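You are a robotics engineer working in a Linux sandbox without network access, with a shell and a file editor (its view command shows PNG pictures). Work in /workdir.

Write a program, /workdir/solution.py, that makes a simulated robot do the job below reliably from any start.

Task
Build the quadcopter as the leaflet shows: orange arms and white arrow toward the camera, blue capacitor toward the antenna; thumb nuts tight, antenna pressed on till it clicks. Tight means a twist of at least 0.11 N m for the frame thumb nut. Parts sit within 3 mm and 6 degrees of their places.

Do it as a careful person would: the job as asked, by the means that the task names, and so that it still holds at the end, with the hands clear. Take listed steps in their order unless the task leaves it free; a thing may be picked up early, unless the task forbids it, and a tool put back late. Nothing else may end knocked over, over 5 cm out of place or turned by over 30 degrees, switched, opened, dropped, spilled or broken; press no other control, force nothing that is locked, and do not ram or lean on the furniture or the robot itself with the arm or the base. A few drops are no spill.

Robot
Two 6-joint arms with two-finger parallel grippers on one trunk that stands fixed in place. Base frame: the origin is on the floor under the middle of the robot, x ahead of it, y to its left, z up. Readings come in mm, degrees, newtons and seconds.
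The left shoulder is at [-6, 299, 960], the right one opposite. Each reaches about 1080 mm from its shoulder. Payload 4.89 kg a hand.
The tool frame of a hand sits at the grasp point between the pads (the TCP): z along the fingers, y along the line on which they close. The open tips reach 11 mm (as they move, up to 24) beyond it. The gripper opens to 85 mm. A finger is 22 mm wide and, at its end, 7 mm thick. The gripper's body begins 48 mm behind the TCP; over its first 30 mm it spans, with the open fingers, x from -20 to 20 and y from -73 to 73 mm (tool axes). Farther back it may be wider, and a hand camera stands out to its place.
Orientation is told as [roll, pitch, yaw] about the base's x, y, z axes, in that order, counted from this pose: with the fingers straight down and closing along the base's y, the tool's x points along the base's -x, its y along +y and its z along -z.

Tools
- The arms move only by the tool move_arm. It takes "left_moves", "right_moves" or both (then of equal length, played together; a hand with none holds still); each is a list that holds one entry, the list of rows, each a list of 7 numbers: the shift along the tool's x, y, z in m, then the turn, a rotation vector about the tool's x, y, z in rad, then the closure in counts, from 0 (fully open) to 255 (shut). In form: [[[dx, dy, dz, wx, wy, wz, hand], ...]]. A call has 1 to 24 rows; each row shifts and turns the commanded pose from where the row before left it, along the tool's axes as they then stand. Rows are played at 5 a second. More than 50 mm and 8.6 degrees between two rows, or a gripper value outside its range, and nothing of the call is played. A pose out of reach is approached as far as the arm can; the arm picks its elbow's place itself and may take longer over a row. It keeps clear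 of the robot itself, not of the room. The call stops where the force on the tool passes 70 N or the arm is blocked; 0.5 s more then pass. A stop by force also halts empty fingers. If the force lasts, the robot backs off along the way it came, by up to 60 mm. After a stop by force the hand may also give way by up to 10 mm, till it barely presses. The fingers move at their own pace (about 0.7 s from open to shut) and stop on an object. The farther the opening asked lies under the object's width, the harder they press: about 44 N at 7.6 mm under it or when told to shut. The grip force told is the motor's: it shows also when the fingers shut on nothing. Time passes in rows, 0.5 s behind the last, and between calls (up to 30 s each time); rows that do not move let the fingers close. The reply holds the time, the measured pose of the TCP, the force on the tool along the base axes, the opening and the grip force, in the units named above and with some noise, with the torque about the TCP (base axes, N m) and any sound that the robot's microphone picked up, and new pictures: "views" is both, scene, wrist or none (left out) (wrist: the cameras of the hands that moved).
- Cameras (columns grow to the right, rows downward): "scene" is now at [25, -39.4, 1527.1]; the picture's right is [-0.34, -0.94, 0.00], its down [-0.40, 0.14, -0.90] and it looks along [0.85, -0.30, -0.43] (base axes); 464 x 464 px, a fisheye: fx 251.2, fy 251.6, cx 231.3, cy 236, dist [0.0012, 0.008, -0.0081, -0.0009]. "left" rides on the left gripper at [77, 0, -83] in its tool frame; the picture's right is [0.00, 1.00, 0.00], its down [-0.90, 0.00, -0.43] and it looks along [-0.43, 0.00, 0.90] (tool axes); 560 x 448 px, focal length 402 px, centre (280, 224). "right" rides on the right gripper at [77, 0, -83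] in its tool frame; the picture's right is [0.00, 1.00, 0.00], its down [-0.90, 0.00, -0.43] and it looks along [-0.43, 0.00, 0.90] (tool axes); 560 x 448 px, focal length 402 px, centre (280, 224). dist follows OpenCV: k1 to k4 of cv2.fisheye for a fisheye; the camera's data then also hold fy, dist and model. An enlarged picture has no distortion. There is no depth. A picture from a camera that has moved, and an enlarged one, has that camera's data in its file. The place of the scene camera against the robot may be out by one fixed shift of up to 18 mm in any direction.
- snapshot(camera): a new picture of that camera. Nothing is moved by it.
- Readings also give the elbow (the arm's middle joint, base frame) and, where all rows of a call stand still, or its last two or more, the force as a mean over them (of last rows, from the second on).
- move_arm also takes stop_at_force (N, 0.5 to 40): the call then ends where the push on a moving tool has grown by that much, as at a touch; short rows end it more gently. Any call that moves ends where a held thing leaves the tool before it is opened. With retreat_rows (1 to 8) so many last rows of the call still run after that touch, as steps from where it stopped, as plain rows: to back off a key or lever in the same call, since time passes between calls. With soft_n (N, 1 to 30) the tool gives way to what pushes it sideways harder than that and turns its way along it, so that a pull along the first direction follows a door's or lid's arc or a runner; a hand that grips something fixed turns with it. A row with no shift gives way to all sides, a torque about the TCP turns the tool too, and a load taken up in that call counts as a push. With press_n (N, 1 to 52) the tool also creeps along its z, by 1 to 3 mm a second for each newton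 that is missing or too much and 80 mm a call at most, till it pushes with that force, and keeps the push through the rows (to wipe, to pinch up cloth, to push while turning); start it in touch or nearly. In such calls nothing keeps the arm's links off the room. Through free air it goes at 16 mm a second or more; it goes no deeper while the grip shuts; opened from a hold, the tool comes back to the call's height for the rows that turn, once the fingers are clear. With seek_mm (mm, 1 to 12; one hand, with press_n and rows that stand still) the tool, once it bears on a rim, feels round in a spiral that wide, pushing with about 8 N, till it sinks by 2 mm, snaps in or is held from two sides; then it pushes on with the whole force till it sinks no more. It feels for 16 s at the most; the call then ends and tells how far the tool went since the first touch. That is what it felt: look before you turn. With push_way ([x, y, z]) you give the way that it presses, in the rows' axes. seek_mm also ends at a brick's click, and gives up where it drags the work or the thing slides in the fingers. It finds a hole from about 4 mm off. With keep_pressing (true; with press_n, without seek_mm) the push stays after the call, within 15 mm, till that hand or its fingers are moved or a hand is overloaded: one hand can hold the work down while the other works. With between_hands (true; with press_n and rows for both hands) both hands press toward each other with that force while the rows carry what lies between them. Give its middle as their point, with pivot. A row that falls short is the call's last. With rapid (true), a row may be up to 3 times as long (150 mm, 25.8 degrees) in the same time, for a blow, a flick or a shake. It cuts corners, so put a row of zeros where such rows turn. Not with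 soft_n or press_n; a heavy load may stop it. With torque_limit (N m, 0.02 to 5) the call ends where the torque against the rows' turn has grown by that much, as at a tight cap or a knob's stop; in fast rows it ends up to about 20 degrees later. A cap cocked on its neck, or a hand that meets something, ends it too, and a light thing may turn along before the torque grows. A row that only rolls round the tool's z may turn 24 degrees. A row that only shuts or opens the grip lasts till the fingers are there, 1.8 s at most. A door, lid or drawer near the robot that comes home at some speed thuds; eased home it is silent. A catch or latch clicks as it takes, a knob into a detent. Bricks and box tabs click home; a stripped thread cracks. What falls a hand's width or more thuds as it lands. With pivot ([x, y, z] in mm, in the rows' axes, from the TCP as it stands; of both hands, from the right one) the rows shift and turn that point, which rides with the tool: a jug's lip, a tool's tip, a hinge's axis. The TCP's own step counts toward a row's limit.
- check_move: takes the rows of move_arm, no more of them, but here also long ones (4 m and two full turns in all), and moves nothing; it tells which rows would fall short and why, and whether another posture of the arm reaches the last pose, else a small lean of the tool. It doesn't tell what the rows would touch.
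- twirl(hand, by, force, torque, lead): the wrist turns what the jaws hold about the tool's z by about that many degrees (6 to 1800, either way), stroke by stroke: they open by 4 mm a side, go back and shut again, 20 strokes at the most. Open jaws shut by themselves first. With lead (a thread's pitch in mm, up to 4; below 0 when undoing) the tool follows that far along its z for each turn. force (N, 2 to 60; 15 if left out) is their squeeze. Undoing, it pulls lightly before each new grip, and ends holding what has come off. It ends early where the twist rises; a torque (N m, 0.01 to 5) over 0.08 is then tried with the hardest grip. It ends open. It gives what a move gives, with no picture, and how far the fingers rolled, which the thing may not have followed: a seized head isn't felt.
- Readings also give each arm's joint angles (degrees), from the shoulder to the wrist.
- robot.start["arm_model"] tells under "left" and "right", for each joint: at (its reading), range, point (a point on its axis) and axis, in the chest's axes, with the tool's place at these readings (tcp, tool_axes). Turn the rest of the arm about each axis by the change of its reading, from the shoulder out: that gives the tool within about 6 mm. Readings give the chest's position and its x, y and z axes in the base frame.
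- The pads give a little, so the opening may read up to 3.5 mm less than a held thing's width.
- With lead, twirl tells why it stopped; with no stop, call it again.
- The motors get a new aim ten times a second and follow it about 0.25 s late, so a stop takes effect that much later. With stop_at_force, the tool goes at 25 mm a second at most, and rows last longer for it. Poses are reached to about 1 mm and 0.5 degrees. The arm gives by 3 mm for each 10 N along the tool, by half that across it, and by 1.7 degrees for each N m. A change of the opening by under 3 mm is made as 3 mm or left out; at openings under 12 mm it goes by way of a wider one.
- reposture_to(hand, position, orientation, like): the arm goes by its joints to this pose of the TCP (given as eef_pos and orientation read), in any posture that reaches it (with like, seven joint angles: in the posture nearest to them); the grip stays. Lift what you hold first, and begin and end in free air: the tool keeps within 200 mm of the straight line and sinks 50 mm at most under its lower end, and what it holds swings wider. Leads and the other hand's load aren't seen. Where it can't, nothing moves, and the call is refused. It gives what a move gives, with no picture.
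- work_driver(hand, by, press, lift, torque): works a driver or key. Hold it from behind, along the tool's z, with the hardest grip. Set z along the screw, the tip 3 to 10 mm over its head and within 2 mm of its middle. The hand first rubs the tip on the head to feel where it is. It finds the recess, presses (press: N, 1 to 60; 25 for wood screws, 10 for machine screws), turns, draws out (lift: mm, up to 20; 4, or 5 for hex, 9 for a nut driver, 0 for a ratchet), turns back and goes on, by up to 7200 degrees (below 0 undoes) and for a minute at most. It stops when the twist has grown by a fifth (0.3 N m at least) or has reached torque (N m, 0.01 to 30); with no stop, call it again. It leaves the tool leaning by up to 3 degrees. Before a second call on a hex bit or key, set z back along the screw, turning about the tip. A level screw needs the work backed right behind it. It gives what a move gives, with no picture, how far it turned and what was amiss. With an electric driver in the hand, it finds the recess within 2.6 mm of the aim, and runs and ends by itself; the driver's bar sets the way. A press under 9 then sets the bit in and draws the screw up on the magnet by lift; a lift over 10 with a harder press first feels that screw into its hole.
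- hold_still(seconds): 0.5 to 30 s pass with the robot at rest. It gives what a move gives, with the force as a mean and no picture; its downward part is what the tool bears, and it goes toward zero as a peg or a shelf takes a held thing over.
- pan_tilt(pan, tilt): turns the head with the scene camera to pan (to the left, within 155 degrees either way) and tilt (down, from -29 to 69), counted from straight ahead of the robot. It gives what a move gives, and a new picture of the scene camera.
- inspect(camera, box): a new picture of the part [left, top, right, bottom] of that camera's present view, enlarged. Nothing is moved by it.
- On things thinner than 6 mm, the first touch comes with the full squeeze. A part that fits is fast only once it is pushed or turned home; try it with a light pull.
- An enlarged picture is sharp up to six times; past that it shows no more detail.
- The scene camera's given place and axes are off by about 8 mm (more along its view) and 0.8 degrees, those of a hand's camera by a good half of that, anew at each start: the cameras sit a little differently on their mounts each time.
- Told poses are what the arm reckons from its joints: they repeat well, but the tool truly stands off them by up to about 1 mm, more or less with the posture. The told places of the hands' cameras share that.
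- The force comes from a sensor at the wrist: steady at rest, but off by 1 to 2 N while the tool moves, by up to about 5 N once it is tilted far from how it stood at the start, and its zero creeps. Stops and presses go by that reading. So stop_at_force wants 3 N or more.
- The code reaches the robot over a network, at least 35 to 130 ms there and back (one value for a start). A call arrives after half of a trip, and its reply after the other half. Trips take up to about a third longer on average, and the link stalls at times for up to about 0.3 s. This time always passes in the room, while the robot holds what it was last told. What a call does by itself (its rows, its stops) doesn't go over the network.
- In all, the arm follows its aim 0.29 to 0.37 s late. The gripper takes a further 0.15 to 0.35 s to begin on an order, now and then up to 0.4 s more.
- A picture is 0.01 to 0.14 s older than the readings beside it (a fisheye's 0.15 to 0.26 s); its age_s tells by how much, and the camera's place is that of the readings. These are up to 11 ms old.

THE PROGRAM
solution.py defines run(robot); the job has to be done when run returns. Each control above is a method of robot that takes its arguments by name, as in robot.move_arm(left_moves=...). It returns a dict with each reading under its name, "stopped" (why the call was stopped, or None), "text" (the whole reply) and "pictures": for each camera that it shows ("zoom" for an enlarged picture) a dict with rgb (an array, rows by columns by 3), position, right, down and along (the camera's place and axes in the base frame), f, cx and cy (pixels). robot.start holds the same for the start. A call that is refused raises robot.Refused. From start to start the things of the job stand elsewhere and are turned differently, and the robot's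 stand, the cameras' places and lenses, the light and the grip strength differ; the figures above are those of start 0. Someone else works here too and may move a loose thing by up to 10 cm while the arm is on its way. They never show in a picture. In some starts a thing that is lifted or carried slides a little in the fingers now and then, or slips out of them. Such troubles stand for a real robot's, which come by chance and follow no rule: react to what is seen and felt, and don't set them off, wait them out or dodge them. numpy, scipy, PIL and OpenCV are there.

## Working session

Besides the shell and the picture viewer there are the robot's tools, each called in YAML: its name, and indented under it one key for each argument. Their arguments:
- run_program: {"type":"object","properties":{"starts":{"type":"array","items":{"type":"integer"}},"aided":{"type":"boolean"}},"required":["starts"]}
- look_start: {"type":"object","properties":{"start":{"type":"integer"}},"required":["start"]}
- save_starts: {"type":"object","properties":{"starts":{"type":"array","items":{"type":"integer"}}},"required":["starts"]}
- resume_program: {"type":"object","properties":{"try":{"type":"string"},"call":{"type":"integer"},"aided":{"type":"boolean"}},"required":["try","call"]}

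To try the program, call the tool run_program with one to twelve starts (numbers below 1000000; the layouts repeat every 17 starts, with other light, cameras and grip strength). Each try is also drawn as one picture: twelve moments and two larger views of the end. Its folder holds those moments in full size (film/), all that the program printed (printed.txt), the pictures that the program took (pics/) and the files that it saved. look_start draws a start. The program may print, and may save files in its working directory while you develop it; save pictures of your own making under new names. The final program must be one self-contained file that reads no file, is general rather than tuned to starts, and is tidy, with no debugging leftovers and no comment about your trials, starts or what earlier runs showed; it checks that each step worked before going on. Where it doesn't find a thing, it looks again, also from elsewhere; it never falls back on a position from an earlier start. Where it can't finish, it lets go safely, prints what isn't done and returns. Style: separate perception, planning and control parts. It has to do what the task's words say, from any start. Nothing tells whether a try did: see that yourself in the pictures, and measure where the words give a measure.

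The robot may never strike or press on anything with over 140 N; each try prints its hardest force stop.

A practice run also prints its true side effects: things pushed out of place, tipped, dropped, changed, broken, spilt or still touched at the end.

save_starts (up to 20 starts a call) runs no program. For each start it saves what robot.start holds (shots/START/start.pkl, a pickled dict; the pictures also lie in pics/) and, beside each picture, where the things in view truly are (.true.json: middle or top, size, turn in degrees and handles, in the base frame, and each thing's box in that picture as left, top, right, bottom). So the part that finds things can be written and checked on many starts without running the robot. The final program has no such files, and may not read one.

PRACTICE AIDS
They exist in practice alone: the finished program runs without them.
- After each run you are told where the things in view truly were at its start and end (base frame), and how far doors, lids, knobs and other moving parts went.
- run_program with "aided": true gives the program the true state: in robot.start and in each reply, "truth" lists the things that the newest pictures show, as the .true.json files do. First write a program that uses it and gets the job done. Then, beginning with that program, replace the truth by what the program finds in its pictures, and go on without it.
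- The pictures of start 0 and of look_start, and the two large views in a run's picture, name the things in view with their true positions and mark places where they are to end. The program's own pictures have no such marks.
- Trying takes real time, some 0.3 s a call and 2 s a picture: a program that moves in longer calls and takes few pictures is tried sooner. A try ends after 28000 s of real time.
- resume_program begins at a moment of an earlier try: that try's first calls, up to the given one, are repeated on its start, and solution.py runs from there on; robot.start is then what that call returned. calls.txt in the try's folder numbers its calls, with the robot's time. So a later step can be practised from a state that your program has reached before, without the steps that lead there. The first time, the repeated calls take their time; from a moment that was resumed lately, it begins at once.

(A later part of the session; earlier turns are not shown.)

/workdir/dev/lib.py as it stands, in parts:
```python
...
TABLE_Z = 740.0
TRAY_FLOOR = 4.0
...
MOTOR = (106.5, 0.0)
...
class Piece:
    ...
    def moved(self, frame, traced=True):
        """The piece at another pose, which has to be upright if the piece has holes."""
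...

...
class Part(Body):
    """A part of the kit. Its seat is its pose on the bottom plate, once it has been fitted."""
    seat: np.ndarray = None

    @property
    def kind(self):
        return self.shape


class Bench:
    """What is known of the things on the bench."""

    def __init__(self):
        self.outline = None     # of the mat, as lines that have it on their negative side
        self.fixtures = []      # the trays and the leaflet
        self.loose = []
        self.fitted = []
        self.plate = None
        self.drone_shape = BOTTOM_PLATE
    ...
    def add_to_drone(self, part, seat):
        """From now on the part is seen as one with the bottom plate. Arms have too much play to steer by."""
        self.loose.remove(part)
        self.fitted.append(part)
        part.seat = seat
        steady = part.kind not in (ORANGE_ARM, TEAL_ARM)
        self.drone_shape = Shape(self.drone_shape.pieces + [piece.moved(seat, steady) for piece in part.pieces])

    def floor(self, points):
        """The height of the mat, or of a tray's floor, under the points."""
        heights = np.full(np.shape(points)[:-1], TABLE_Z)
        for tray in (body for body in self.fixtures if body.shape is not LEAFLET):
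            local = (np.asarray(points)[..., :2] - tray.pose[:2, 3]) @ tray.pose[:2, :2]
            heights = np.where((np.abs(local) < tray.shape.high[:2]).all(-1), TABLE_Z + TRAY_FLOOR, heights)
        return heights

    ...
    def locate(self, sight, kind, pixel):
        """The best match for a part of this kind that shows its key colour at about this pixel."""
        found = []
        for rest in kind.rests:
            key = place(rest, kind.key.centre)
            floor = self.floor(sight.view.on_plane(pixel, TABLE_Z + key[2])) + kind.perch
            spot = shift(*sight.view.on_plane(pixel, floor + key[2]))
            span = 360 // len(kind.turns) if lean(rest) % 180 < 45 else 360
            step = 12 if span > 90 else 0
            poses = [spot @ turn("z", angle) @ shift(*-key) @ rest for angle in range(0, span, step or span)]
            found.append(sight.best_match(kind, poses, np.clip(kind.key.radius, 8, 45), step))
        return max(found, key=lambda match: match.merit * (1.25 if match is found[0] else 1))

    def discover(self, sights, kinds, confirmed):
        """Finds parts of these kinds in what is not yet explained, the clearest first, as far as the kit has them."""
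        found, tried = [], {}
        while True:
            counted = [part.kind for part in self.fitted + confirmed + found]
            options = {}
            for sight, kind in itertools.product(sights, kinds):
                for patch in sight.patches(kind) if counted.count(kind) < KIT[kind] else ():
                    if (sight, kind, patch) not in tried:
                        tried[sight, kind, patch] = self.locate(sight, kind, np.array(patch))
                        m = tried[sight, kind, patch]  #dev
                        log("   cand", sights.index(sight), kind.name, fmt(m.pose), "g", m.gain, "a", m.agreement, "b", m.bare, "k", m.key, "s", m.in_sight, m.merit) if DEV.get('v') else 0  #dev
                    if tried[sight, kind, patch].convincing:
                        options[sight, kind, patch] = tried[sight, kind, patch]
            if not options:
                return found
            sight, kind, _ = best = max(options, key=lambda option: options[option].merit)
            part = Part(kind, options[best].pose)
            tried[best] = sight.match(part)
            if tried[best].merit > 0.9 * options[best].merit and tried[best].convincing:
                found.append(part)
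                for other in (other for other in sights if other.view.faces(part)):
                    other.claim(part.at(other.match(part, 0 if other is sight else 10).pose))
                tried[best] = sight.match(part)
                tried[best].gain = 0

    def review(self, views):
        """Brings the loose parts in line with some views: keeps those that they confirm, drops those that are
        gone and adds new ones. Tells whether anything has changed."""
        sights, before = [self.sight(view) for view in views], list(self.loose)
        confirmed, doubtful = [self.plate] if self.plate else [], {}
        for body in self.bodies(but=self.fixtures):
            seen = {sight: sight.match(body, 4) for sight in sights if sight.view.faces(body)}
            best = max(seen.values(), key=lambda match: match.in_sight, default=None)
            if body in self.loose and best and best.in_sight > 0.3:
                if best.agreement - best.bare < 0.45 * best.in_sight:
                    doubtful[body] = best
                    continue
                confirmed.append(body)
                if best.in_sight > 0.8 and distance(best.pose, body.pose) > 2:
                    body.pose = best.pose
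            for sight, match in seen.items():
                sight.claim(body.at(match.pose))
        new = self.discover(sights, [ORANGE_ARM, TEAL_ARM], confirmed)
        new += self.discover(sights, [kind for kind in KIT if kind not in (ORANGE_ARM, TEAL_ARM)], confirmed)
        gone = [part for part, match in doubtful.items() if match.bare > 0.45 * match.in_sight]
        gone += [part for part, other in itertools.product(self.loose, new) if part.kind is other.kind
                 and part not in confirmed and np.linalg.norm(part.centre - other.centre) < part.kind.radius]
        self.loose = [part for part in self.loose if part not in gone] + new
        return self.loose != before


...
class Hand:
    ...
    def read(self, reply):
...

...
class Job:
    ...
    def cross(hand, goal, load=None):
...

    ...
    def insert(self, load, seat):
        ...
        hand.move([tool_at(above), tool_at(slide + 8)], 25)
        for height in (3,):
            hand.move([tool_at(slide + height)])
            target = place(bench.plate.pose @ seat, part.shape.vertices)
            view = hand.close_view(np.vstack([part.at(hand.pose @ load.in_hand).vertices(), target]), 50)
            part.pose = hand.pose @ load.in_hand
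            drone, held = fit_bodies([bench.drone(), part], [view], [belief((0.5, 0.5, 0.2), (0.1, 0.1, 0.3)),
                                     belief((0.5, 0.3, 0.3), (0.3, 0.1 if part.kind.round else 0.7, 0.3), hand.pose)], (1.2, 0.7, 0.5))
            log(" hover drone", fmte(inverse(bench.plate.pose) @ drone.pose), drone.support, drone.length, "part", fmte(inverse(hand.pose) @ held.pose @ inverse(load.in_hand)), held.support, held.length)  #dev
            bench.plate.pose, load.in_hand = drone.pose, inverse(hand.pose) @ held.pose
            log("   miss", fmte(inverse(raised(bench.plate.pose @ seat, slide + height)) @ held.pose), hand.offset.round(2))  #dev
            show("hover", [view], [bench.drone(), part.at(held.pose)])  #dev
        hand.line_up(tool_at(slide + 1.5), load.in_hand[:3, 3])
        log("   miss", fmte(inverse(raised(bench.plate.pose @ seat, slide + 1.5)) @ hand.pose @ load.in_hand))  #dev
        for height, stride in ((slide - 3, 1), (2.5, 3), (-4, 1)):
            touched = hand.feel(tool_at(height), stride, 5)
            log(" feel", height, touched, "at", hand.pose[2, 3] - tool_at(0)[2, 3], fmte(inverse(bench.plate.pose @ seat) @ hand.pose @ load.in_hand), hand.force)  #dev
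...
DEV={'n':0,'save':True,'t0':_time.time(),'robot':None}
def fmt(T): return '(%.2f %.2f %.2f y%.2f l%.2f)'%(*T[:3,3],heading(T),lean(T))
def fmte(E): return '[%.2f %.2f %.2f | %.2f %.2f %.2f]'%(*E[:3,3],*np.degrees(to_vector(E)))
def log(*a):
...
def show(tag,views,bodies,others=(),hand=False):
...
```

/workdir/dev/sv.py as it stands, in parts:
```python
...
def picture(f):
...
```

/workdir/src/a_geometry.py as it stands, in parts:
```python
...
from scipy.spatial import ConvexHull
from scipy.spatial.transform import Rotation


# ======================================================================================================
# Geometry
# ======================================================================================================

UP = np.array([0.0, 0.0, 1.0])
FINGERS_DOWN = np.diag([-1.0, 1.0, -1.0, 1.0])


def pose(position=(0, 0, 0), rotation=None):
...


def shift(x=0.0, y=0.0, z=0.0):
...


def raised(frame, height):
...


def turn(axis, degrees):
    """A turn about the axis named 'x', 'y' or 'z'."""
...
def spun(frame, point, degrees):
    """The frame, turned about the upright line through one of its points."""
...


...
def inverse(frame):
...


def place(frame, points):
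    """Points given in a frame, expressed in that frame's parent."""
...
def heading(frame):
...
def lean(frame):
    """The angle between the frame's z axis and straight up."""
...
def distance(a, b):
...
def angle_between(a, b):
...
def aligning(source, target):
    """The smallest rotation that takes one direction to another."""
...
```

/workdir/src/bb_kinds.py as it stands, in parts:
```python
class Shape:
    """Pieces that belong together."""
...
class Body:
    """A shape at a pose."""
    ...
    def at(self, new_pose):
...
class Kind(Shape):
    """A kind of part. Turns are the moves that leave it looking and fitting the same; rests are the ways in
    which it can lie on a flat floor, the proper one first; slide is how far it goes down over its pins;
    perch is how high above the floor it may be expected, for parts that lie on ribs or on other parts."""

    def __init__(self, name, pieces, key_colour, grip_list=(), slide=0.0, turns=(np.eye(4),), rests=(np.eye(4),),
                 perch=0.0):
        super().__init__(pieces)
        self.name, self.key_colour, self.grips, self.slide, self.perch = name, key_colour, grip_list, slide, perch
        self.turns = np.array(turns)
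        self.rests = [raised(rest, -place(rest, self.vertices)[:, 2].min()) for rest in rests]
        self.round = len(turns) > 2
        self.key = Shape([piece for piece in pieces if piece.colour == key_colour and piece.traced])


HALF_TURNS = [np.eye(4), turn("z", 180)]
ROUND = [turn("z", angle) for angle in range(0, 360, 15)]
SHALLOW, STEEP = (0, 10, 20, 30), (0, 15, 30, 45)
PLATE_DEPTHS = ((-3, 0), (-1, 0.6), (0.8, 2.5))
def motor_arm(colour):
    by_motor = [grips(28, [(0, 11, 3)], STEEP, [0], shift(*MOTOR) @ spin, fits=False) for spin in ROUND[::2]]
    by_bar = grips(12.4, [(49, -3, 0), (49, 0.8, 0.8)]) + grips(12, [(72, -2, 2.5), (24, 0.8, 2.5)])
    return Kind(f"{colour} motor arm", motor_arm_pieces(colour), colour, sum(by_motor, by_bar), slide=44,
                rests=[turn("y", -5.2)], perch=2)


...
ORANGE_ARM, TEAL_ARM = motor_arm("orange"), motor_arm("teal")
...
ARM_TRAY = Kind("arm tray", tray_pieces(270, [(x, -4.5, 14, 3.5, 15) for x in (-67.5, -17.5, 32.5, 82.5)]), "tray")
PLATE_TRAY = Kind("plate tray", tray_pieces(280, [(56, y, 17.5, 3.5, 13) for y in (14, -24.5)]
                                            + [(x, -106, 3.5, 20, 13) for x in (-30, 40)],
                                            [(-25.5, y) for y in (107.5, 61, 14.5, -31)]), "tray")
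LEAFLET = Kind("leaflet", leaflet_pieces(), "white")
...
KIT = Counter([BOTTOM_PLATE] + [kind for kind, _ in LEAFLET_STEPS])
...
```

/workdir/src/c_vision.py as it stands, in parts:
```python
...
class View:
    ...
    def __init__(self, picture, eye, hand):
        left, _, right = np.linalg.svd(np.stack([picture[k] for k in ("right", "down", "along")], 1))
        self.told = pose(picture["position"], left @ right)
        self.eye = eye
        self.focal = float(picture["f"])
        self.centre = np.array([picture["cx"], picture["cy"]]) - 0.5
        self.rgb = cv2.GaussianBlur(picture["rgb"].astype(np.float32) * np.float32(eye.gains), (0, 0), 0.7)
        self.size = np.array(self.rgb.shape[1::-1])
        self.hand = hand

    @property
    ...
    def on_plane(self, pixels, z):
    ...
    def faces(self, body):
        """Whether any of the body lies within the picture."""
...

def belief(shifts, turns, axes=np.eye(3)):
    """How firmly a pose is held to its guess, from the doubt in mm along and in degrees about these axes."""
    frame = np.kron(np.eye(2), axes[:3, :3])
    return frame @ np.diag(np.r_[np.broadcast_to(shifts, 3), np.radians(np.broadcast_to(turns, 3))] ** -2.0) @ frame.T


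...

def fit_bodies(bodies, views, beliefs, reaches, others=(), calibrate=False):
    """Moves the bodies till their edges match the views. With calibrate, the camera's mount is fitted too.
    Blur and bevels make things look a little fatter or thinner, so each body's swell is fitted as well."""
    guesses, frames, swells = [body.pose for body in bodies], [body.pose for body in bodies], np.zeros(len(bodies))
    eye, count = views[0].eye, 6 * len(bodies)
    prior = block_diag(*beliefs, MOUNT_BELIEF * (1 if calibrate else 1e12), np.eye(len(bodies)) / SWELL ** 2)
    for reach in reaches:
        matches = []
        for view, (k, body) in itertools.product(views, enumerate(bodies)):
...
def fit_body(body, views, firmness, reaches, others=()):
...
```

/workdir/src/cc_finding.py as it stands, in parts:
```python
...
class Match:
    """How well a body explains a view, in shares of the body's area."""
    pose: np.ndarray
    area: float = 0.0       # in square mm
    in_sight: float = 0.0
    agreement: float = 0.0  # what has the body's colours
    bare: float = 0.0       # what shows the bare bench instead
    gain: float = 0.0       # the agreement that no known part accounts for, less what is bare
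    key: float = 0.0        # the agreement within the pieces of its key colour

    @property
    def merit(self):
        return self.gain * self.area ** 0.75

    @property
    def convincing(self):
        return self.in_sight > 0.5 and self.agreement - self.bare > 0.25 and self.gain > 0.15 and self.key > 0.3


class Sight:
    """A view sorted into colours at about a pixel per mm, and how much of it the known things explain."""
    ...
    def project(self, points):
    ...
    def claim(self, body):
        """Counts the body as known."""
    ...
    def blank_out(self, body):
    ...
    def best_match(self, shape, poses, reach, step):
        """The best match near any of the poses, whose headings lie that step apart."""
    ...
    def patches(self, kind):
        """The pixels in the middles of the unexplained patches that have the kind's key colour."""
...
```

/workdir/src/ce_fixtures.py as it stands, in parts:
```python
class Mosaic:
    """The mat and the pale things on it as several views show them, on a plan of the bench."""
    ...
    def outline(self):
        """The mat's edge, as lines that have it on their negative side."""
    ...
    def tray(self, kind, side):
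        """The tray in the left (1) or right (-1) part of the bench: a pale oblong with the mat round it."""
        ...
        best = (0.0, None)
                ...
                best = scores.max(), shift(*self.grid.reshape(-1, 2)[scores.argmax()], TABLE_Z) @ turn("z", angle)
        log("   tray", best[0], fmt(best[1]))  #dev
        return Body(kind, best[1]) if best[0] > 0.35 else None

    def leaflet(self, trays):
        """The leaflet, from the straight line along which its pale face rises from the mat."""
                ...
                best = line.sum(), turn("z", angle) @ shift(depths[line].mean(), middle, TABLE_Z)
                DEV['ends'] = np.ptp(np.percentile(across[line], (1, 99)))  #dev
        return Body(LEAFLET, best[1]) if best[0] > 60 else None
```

```bash
cd /workdir && cp -r src /tmp/src_old && python3 - <<'E'
import re
def sub(f,a,b,n=1):
    s=open(f).read(); assert s.count(a)>=1,(f,a); open(f,'w').write(s.replace(a,b) if n==0 else s.replace(a,b,n))
f='src/c_vision.py'
sub(f,'''        self.rgb = cv2.GaussianBlur(picture["rgb"].astype(np.float32) * np.float32(eye.gains), (0, 0), 0.7)
        self.size = np.array(self.rgb.shape[1::-1])
        self.hand = hand
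''','''        self.raw = picture["rgb"]
        self.size = np.array(self.raw.shape[1::-1])
        self.hand = hand

    @cached_property
    def rgb(self):
        return cv2.GaussianBlur(self.raw.astype(np.float32) * np.float32(self.eye.gains), (0, 0), 0.7)
''')
sub(f,'''def belief(shifts, turns, axes=np.eye(3)):
    """How firmly a pose is held to its guess, from the doubt in mm along and in degrees about these axes."""
    frame = np.kron(np.eye(2), axes[:3, :3])
    return frame @ np.diag(np.r_[np.broadcast_to(shifts, 3), np.radians(np.broadcast_to(turns, 3))] ** -2.0) @ frame.T
''','''def belief(shifts, turns, axes=np.eye(3), lever=(0, 0, 0)):
    """How firmly a pose is held to its guess, from the doubt in mm along and in degrees about these axes.
    The shifts are those of the point that lies at lever from the pose's origin."""
    frame = np.block([[np.eye(3), np.zeros((3, 3))], [np.cross(np.eye(3), lever), np.eye(3)]])
    frame = frame @ np.kron(np.eye(2), axes[:3, :3])
    return frame @ np.diag(np.r_[np.broadcast_to(shifts, 3), np.radians(np.broadcast_to(turns, 3))] ** -2.0) @ frame.T
''')
f='src/bb_kinds.py'
sub(f,'''    perch is how high above the floor it may be expected, for parts that lie on ribs or on other parts."""

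    def __init__(self, name, pieces, key_colour, grip_list=(), slide=0.0, turns=(np.eye(4),), rests=(np.eye(4),),
                 perch=0.0):
        super().__init__(pieces)
        self.name, self.key_colour, self.grips, self.slide, self.perch = name, key_colour, grip_list, slide, perch
''','''    perch is how high above the floor it may be expected, for parts that lie on ribs or on other parts;
    foot is the point about which it may rock as it lies."""

    def __init__(self, name, pieces, key_colour, grip_list=(), slide=0.0, turns=(np.eye(4),), rests=(np.eye(4),),
                 perch=0.0, foot=None):
        super().__init__(pieces)
        self.name, self.key_colour, self.grips = name, key_colour, grip_list
        self.slide, self.perch, self.foot = slide, perch, foot
''')
sub(f,'''                rests=[turn("y", -5.2)], perch=2)''','''                rests=[turn("y", -5.2), np.eye(4)], foot=(*MOTOR, -11))''')
sub(f,'''        self.key = Shape([piece for piece in pieces if piece.colour == key_colour and piece.traced])
''','''        self.key = Shape([piece for piece in pieces if piece.colour == key_colour and piece.traced])

    def turned_like(self, frame, model):
        """Of the poses that look the same as this one, the one that is nearest to the model."""
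        return min(frame @ self.turns, key=lambda option: angle_between(option, model))
''')
f='src/a_geometry.py'
sub(f,'''UP = np.array([0.0, 0.0, 1.0])''','''UP = np.array([0.0, 0.0, 1.0])''')
sub(f,'''from scipy.spatial.transform import Rotation

''','''from scipy.spatial.transform import Rotation


class Trouble(Exception):
    """A step did not go as planned; it may be tried again."""


class Impasse(Exception):
    """The job cannot be taken any further."""

''')
E
python3 - <<'E'
import numpy as np
# check the lever: departure (t,w): displacement of the point = t + w x lever ; frame.T @ departure must give it
lever=np.array([1.,2,3]); F=np.block([[np.eye(3), np.zeros((3, 3))], [np.cross(np.eye(3), lever), np.eye(3)]])
t=np.array([.1,.2,.3]); w=np.array([.5,-.3,.2]); print(F.T@np.r_[t,w], t+np.cross(w,lever))
E
cat > src/d_bench.py <<'E'


@dataclass(eq=False)
class Part(Body):
    """A part of the kit. Its seat is its pose on the bottom plate, once it has been fitted."""
    seat: np.ndarray = None
    setbacks: int = 0

    @property
    def kind(self):
        return self.shape


MOTOR_ARMS = (ORANGE_ARM, TEAL_ARM)
GOOD_FIT, FAIR_FIT = 0.75, 0.5      # supports


class Bench:
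    """What is known of the things on the bench."""

    def __init__(self):
        self.outline = None     # of the mat, as lines that have it on their negative side
        self.fixtures = []      # the trays and the leaflet
        self.loose = []
        self.held = []
        self.fitted = []
        self.site = None        # the pose of the drone's bottom plate
        self.drone_shape = None

    def drone(self):
        return Body(self.drone_shape, self.site)

    def bodies(self, but=()):
        return ([self.drone()] if self.fitted else []) + [b for b in self.fixtures + self.loose if b not in but]

    def of_kind(self, *kinds):
        return [part for part in self.loose if part.kind in kinds]

    def missing(self):
        return KIT - Counter(part.kind for part in self.loose + self.held + self.fitted)

    def add_to_drone(self, part, seat):
        """From now on the part is seen as one with the bottom plate. Arms have too much play to steer by."""
        pieces = self.drone_shape.pieces if self.fitted else []
        self.drone_shape = Shape(pieces + [piece.moved(seat, part.kind not in MOTOR_ARMS) for piece in part.pieces])
        self.loose.remove(part)
        self.fitted.append(part)
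        part.seat = seat

    def floor(self, points):
        """The height of the mat, or of a tray's floor, under the points."""
        heights = np.full(np.shape(points)[:-1], TABLE_Z)
        for tray in (body for body in self.fixtures if body.shape is not LEAFLET):
            local = (np.asarray(points)[..., :2] - tray.pose[:2, 3]) @ tray.pose[:2, :2]
            heights = np.where((np.abs(local) < tray.shape.high[:2]).all(-1), TABLE_Z + TRAY_FLOOR, heights)
        return heights

    # ---- Finding things by their colours ----

    def map_out(self, views):
        """Starts afresh from views of the whole bench, with the mat, the trays and the leaflet."""
        mosaic = Mosaic(views)
        trays = [mosaic.tray(ARM_TRAY, 1), mosaic.tray(PLATE_TRAY, -1)]
        self.outline, self.fixtures, self.loose = mosaic.outline(), [*trays, mosaic.leaflet(trays)], []
        for tray in trays:
            fit = fit_body(tray, views, belief((4, 4, 0.1), (0.05, 0.05, 2)), (6, 3, 1.5))
            log("   tray", fmt(tray.pose), fmt(fit.pose), fit.support)  #dev
            tray.pose = fit.pose

    def sight(self, view):
        """A sight of the view in which the leaflet and the things in the hands are left out."""
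        sight = Sight(view, self.outline)
        for body in self.held + [body for body in self.fixtures if body.shape is LEAFLET]:
            sight.blank_out(body)
        return sight

    def locate(self, sight, kind, pixel):
        """The best match for a part of this kind that shows its key colour at about this pixel."""
        found = []
        for rest in kind.rests:
            key = place(rest, kind.key.centre)
            floor = self.floor(sight.view.on_plane(pixel, TABLE_Z + key[2])) + kind.perch
            spot = shift(*sight.view.on_plane(pixel, floor + key[2]))
            span = 360 // len(kind.turns) if lean(rest) % 180 < 45 else 360
            step = 12 if span > 90 else 0
            poses = [spot @ turn("z", angle) @ shift(*-key) @ rest for angle in range(0, span, step or span)]
            found.append(sight.best_match(kind, poses, np.clip(kind.key.radius, 8, 45), step))
        return max(found, key=lambda match: match.merit * (1 if lean(match.pose) > 45 else 1.25))

    def discover(self, sights, kinds, known):
        """Finds parts of these kinds in what is not yet explained, the clearest first, as far as the kit has them."""
        found, tried = [], {}
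        while True:
            wanted = KIT - Counter(part.kind for part in known + found)
            options = {}
            for sight, kind in itertools.product(sights, (kind for kind in kinds if wanted[kind])):
                for patch in sight.patches(kind):
                    if (sight, kind, patch) not in tried:
                        tried[sight, kind, patch] = self.locate(sight, kind, np.array(patch))
                        m = tried[sight, kind, patch]  #dev
                        log("   cand", sights.index(sight), kind.name, fmt(m.pose), "g", m.gain, "a", m.agreement, "b", m.bare, "k", m.key, "s", m.in_sight, m.merit) if DEV.get('v') else 0  #dev
                    if tried[sight, kind, patch].convincing:
                        options[sight, kind, patch] = tried[sight, kind, patch]
            if not options:
                return found
            sight, kind, _ = best = max(options, key=lambda option: options[option].merit)
            part = Part(kind, options[best].pose)
            tried[best] = sight.match(part)
            if tried[best].merit > 0.9 * options[best].merit and tried[best].convincing:
                found.append(part)
                for other in (other for other in sights if other.view.faces(part)):
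                    other.claim(part.at(other.match(part, 0 if other is sight else 10).pose))
                tried[best] = Match(part.pose)

    def track_drone(self, sights):
        """Looks for the drone all round its site if it is no longer there."""
        match, sight = max(((sight.match(self.drone(), 5), sight) for sight in sights), key=lambda m: m[0].in_sight)
        if match.in_sight > 0.5 and not match.present:
            poses = [spun(self.site, self.drone_shape.centre, angle) for angle in range(0, 360, 10)]
            match = sight.best_match(self.drone_shape, poses, 120, 10)
            log("   drone tracked", fmt(self.site), fmt(match.pose), match)  #dev
            if match.in_sight > 0.5 and match.present:
                self.site = match.pose

    def review(self, views, kinds=tuple(KIT)):
        """Brings the loose parts in line with some views: keeps those that they confirm, drops those that are
        gone and adds new ones of these kinds. Tells whether anything has changed."""
        sights, before = [self.sight(view) for view in views], list(self.loose)
        if self.fitted:
            self.track_drone(sights)
            for sight in sights:
                sight.blank_out(self.drone())
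        known, gone = self.fitted + self.held, []
        for part in self.loose:
            seen = {sight: sight.match(part, 4) for sight in sights if sight.view.faces(part)}
            best = max(seen.values(), key=lambda match: match.in_sight, default=Match(part.pose))
            if best.in_sight > 0.3 and not best.present:
                gone += [part] * bool(best.bare > 0.45 * best.in_sight)
                log("   doubtful", part.kind.name, fmt(part.pose), best.in_sight, best.agreement, best.bare)  #dev
                continue
            known += [part] * bool(best.in_sight > 0.3)
            if best.in_sight > 0.8 and distance(best.pose, part.pose) > 2:
                part.pose = best.pose
            for sight, match in seen.items():
                sight.claim(part.at(match.pose))
        new = self.discover(sights, [kind for kind in kinds if kind in MOTOR_ARMS], known)
        new += self.discover(sights, [kind for kind in kinds if kind not in MOTOR_ARMS], known)
        gone += [part for part, other in itertools.product(self.loose, new) if part.kind is other.kind
                 and part not in known and np.linalg.norm(part.centre - other.centre) < part.kind.radius]
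        self.loose = [part for part in self.loose if part not in gone] + new
        log("   review", *[f"\n      -{p.kind.name} {fmt(p.pose)}" for p in gone], *[f"\n      +{p.kind.name} {fmt(p.pose)}" for p in new]) if gone or new else 0  #dev
        return self.loose != before

    # ---- Measuring things by their edges ----

    def resting(self, part):
        """The part as it would rest on the floor under it, and how firmly to believe in that pose."""
        kind = part.kind
        ups = np.array([(rest @ spin)[2, :3] for rest in kind.rests for spin in kind.turns]) @ part.pose[:3, :3].T
        frame = pose(part.centre, aligning(ups[ups[:, 2].argmax()], UP)) @ shift(*-part.centre) @ part.pose
        foot = place(frame, kind.foot or kind.centre)
        firmness = belief((8, 8, 0.2), (0.1, 2 if kind.foot else 0.1, 5), turn("z", heading(frame)), foot - frame[:3, 3])
        return part.at(raised(frame, self.floor(foot) - place(frame, kind.vertices)[:, 2].min())), firmness

    def measure(self, part, views, guess=None):
        """The fit of a loose part: resting on the floor, unless it fits clearly better in another way."""
        others, body = self.bodies(but=[part]), Part(part.kind, part.pose if guess is None else guess)
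        firmness = belief(4, 5, lever=body.centre - body.pose[:3, 3])
        free = fit_body(body, views, firmness, (5, 3, 1.5, 0.8, 0.5), others)
        body, firmness = self.resting(Part(part.kind, free.pose))
        rests = fit_body(body, views, firmness, (2.5, 1.2, 0.6), others)
        log("     measure", part.kind.name, "free", fmt(free.pose), free.support, "rest", fmt(rests.pose), rests.support, rests.length)  #dev
        return free if free.support > rests.support + 0.08 else rests

    def identify(self, part, views):
        """Measures the part, and tries the best match of its colours too, in case it lies another way round."""
        fits, sight = [self.measure(part, views)], self.sight(views[0])
        other = self.locate(sight, part.kind, views[0].project(place(part.pose, part.kind.key.centre))).pose
        other = part.kind.turned_like(other, fits[0].pose)
        if angle_between(other, fits[0].pose) > 12 or fits[0].support < GOOD_FIT:
            fits.append(self.measure(part, views, other))
        return max(fits, key=lambda fit: fit.support * fit.length)

    def measure_drone(self, view):
        """Measures where the drone stands; it is taken to be level."""
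        for reaches in ((6, 3, 1.5), (2, 1, 0.5)):
            level = shift(*self.site[:2, 3], TABLE_Z) @ turn("z", heading(self.site))
            fit = fit_body(self.drone().at(level), [view], belief((4, 4, 0.15), (0.05, 0.05, 4)), reaches, self.held)
            self.site = fit.pose if fit.support > FAIR_FIT else self.site
        log(" drone", fmt(fit.pose), fit.support, fit.length)  #dev
        show("drone", [view], [self.drone().at(fit.pose)], self.held)  #dev
        if fit.support <= FAIR_FIT:
            raise Trouble("the drone is not where it was")

    def measure_held(self, part, view):
        """Measures a part in the fingers. If it has slid between them, it is looked for in their plane."""
        tool, others = view.hand.pose, self.bodies()
        tilt = 0.2 if part.kind.round else 1.5
        fit = fit_body(part, [view], belief((0.7, 0.4, 0.4), (0.5, tilt, 0.5), tool), (1.5, 0.8, 0.5), others)
        log(" held", fmte(inverse(tool) @ fit.pose @ inverse(part.pose) @ tool), fit.support, fit.length)  #dev
        if fit.support < GOOD_FIT:
            pads = tool @ shift(z=15)
            firmness = belief((3, 0.4, 3), (0.5, 6, 0.5), tool, pads[:3, 3] - part.pose[:3, 3])
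            slides = [pads @ shift(x, 0, z) @ turn("y", angle) @ inverse(pads)
                      for x, z, angle in itertools.product((-4, 0, 4), (0, 4), (-8, 0, 8))]
            slid = max((fit_body(part.at(slide @ part.pose), [view], firmness, (3, 1.5, 0.8, 0.5), others)
                        for slide in slides), key=lambda option: option.support)
            log("   slid?", fmte(inverse(pads) @ slid.pose @ inverse(part.pose) @ pads), slid.support, slid.length)  #dev
            fit = slid if slid.support > fit.support + 0.12 else fit
        show("held", [view], [part.at(fit.pose)], others)  #dev
        if fit.support < FAIR_FIT:
            raise Trouble(f"the {part.kind.name} does not sit in the fingers as it should")
        part.pose = fit.pose

    def measure_together(self, part, view):
        """Measures the drone and the part above it in one view, so that the camera's errors cancel."""
        beliefs = [belief((0.7, 0.7, 0.15), (0.05, 0.05, 0.5)),
                   belief((0.5, 0.3, 0.3), (0.3, 0.1 if part.kind.round else 0.7, 0.3), view.hand.pose)]
        drone, held = fit_bodies([self.drone(), part], [view], beliefs, (1.5, 0.8, 0.5))
        log(" hover drone", fmte(inverse(self.site) @ drone.pose), drone.support, drone.length, "part", fmte(inverse(view.hand.pose) @ held.pose @ inverse(part.pose) @ view.hand.pose), held.support, held.length)  #dev
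        show("hover", [view], [self.drone().at(drone.pose), part.at(held.pose)])  #dev
        self.site, part.pose = drone.pose, held.pose
        return min(drone.support, held.support)

    def is_seated(self, part, seat, view):
        """Whether the view shows the part all the way down on its pins."""
        self.measure_drone(view)
        firmness = belief((0.3, 0.3, 2), (0.7, 0.7, 1.5), self.site)
        fit = fit_body(part.at(self.site @ seat), [view], firmness, (2.5, 1.2, 0.6), [self.drone()])
        log(" seated", part.kind.name, fmte(inverse(self.site @ seat) @ fit.pose), fit.support, fit.length)  #dev
        show("seated", [view], [part.at(fit.pose)], [self.drone()])  #dev
        part.pose = fit.pose
        return fit.support > FAIR_FIT and distance(fit.pose, self.site @ seat) < 2.5

    def calibrate(self, part, views):
        """Fits the camera's mount so that all views agree on where a part rests. The last view is the new one."""
        match = self.sight(views[-1]).match(part, 20)
        if not match.present or len(views) > 1 and distance(match.pose, part.pose) > 12:
            raise Trouble(f"the {part.kind.name} is not where it was")
        if len(views) == 1:
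            part.pose = match.pose
        body, firmness = self.resting(part)
        fit = fit_bodies([body], views, [firmness], (6, 3, 1.5, 0.7), self.bodies(but=[part]), calibrate=True)[0]
        log("   calibrate", len(views), distance(match.pose, part.pose), fmt(fit.pose), fit.support, fmte(views[0].eye.error))  #dev
        part.pose = fit.pose
        return fit.support
E
python3 - <<'E'
def sub(f,a,b):
    s=open(f).read(); assert s.count(a)==1,(f,a); open(f,'w').write(s.replace(a,b))
f='/workdir/src/cc_finding.py'
sub(f,'''    @property
    def convincing(self):''','''    @property
    def present(self):
        return self.agreement - self.bare > 0.45 * self.in_sight

    @property
    def convincing(self):''')
f='/workdir/src/ce_fixtures.py'
sub(f,'''        log("   tray", best[0], fmt(best[1]))  #dev
        return Body(kind, best[1]) if best[0] > 0.35 else None
''','''        if best[0] < 0.35:
            raise Trouble(f"the {kind.name} is not in sight")
        return Body(kind, best[1])
''')
sub(f,'''                DEV['ends'] = np.ptp(np.percentile(across[line], (1, 99)))  #dev
        return Body(LEAFLET, best[1]) if best[0] > 60 else None
''','''                DEV['ends'] = np.ptp(np.percentile(across[line], (1, 99)))  #dev
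        if best[0] < 60:
            raise Trouble("the leaflet is not in sight")
        log("   leaflet", fmt(best[1]), DEV['ends'])  #dev
        return Body(LEAFLET, best[1])
''')
E
```

```text
[-1.2 -1.1  1.6  0.5 -0.3  0.2] [-1.2 -1.1  1.6]
```

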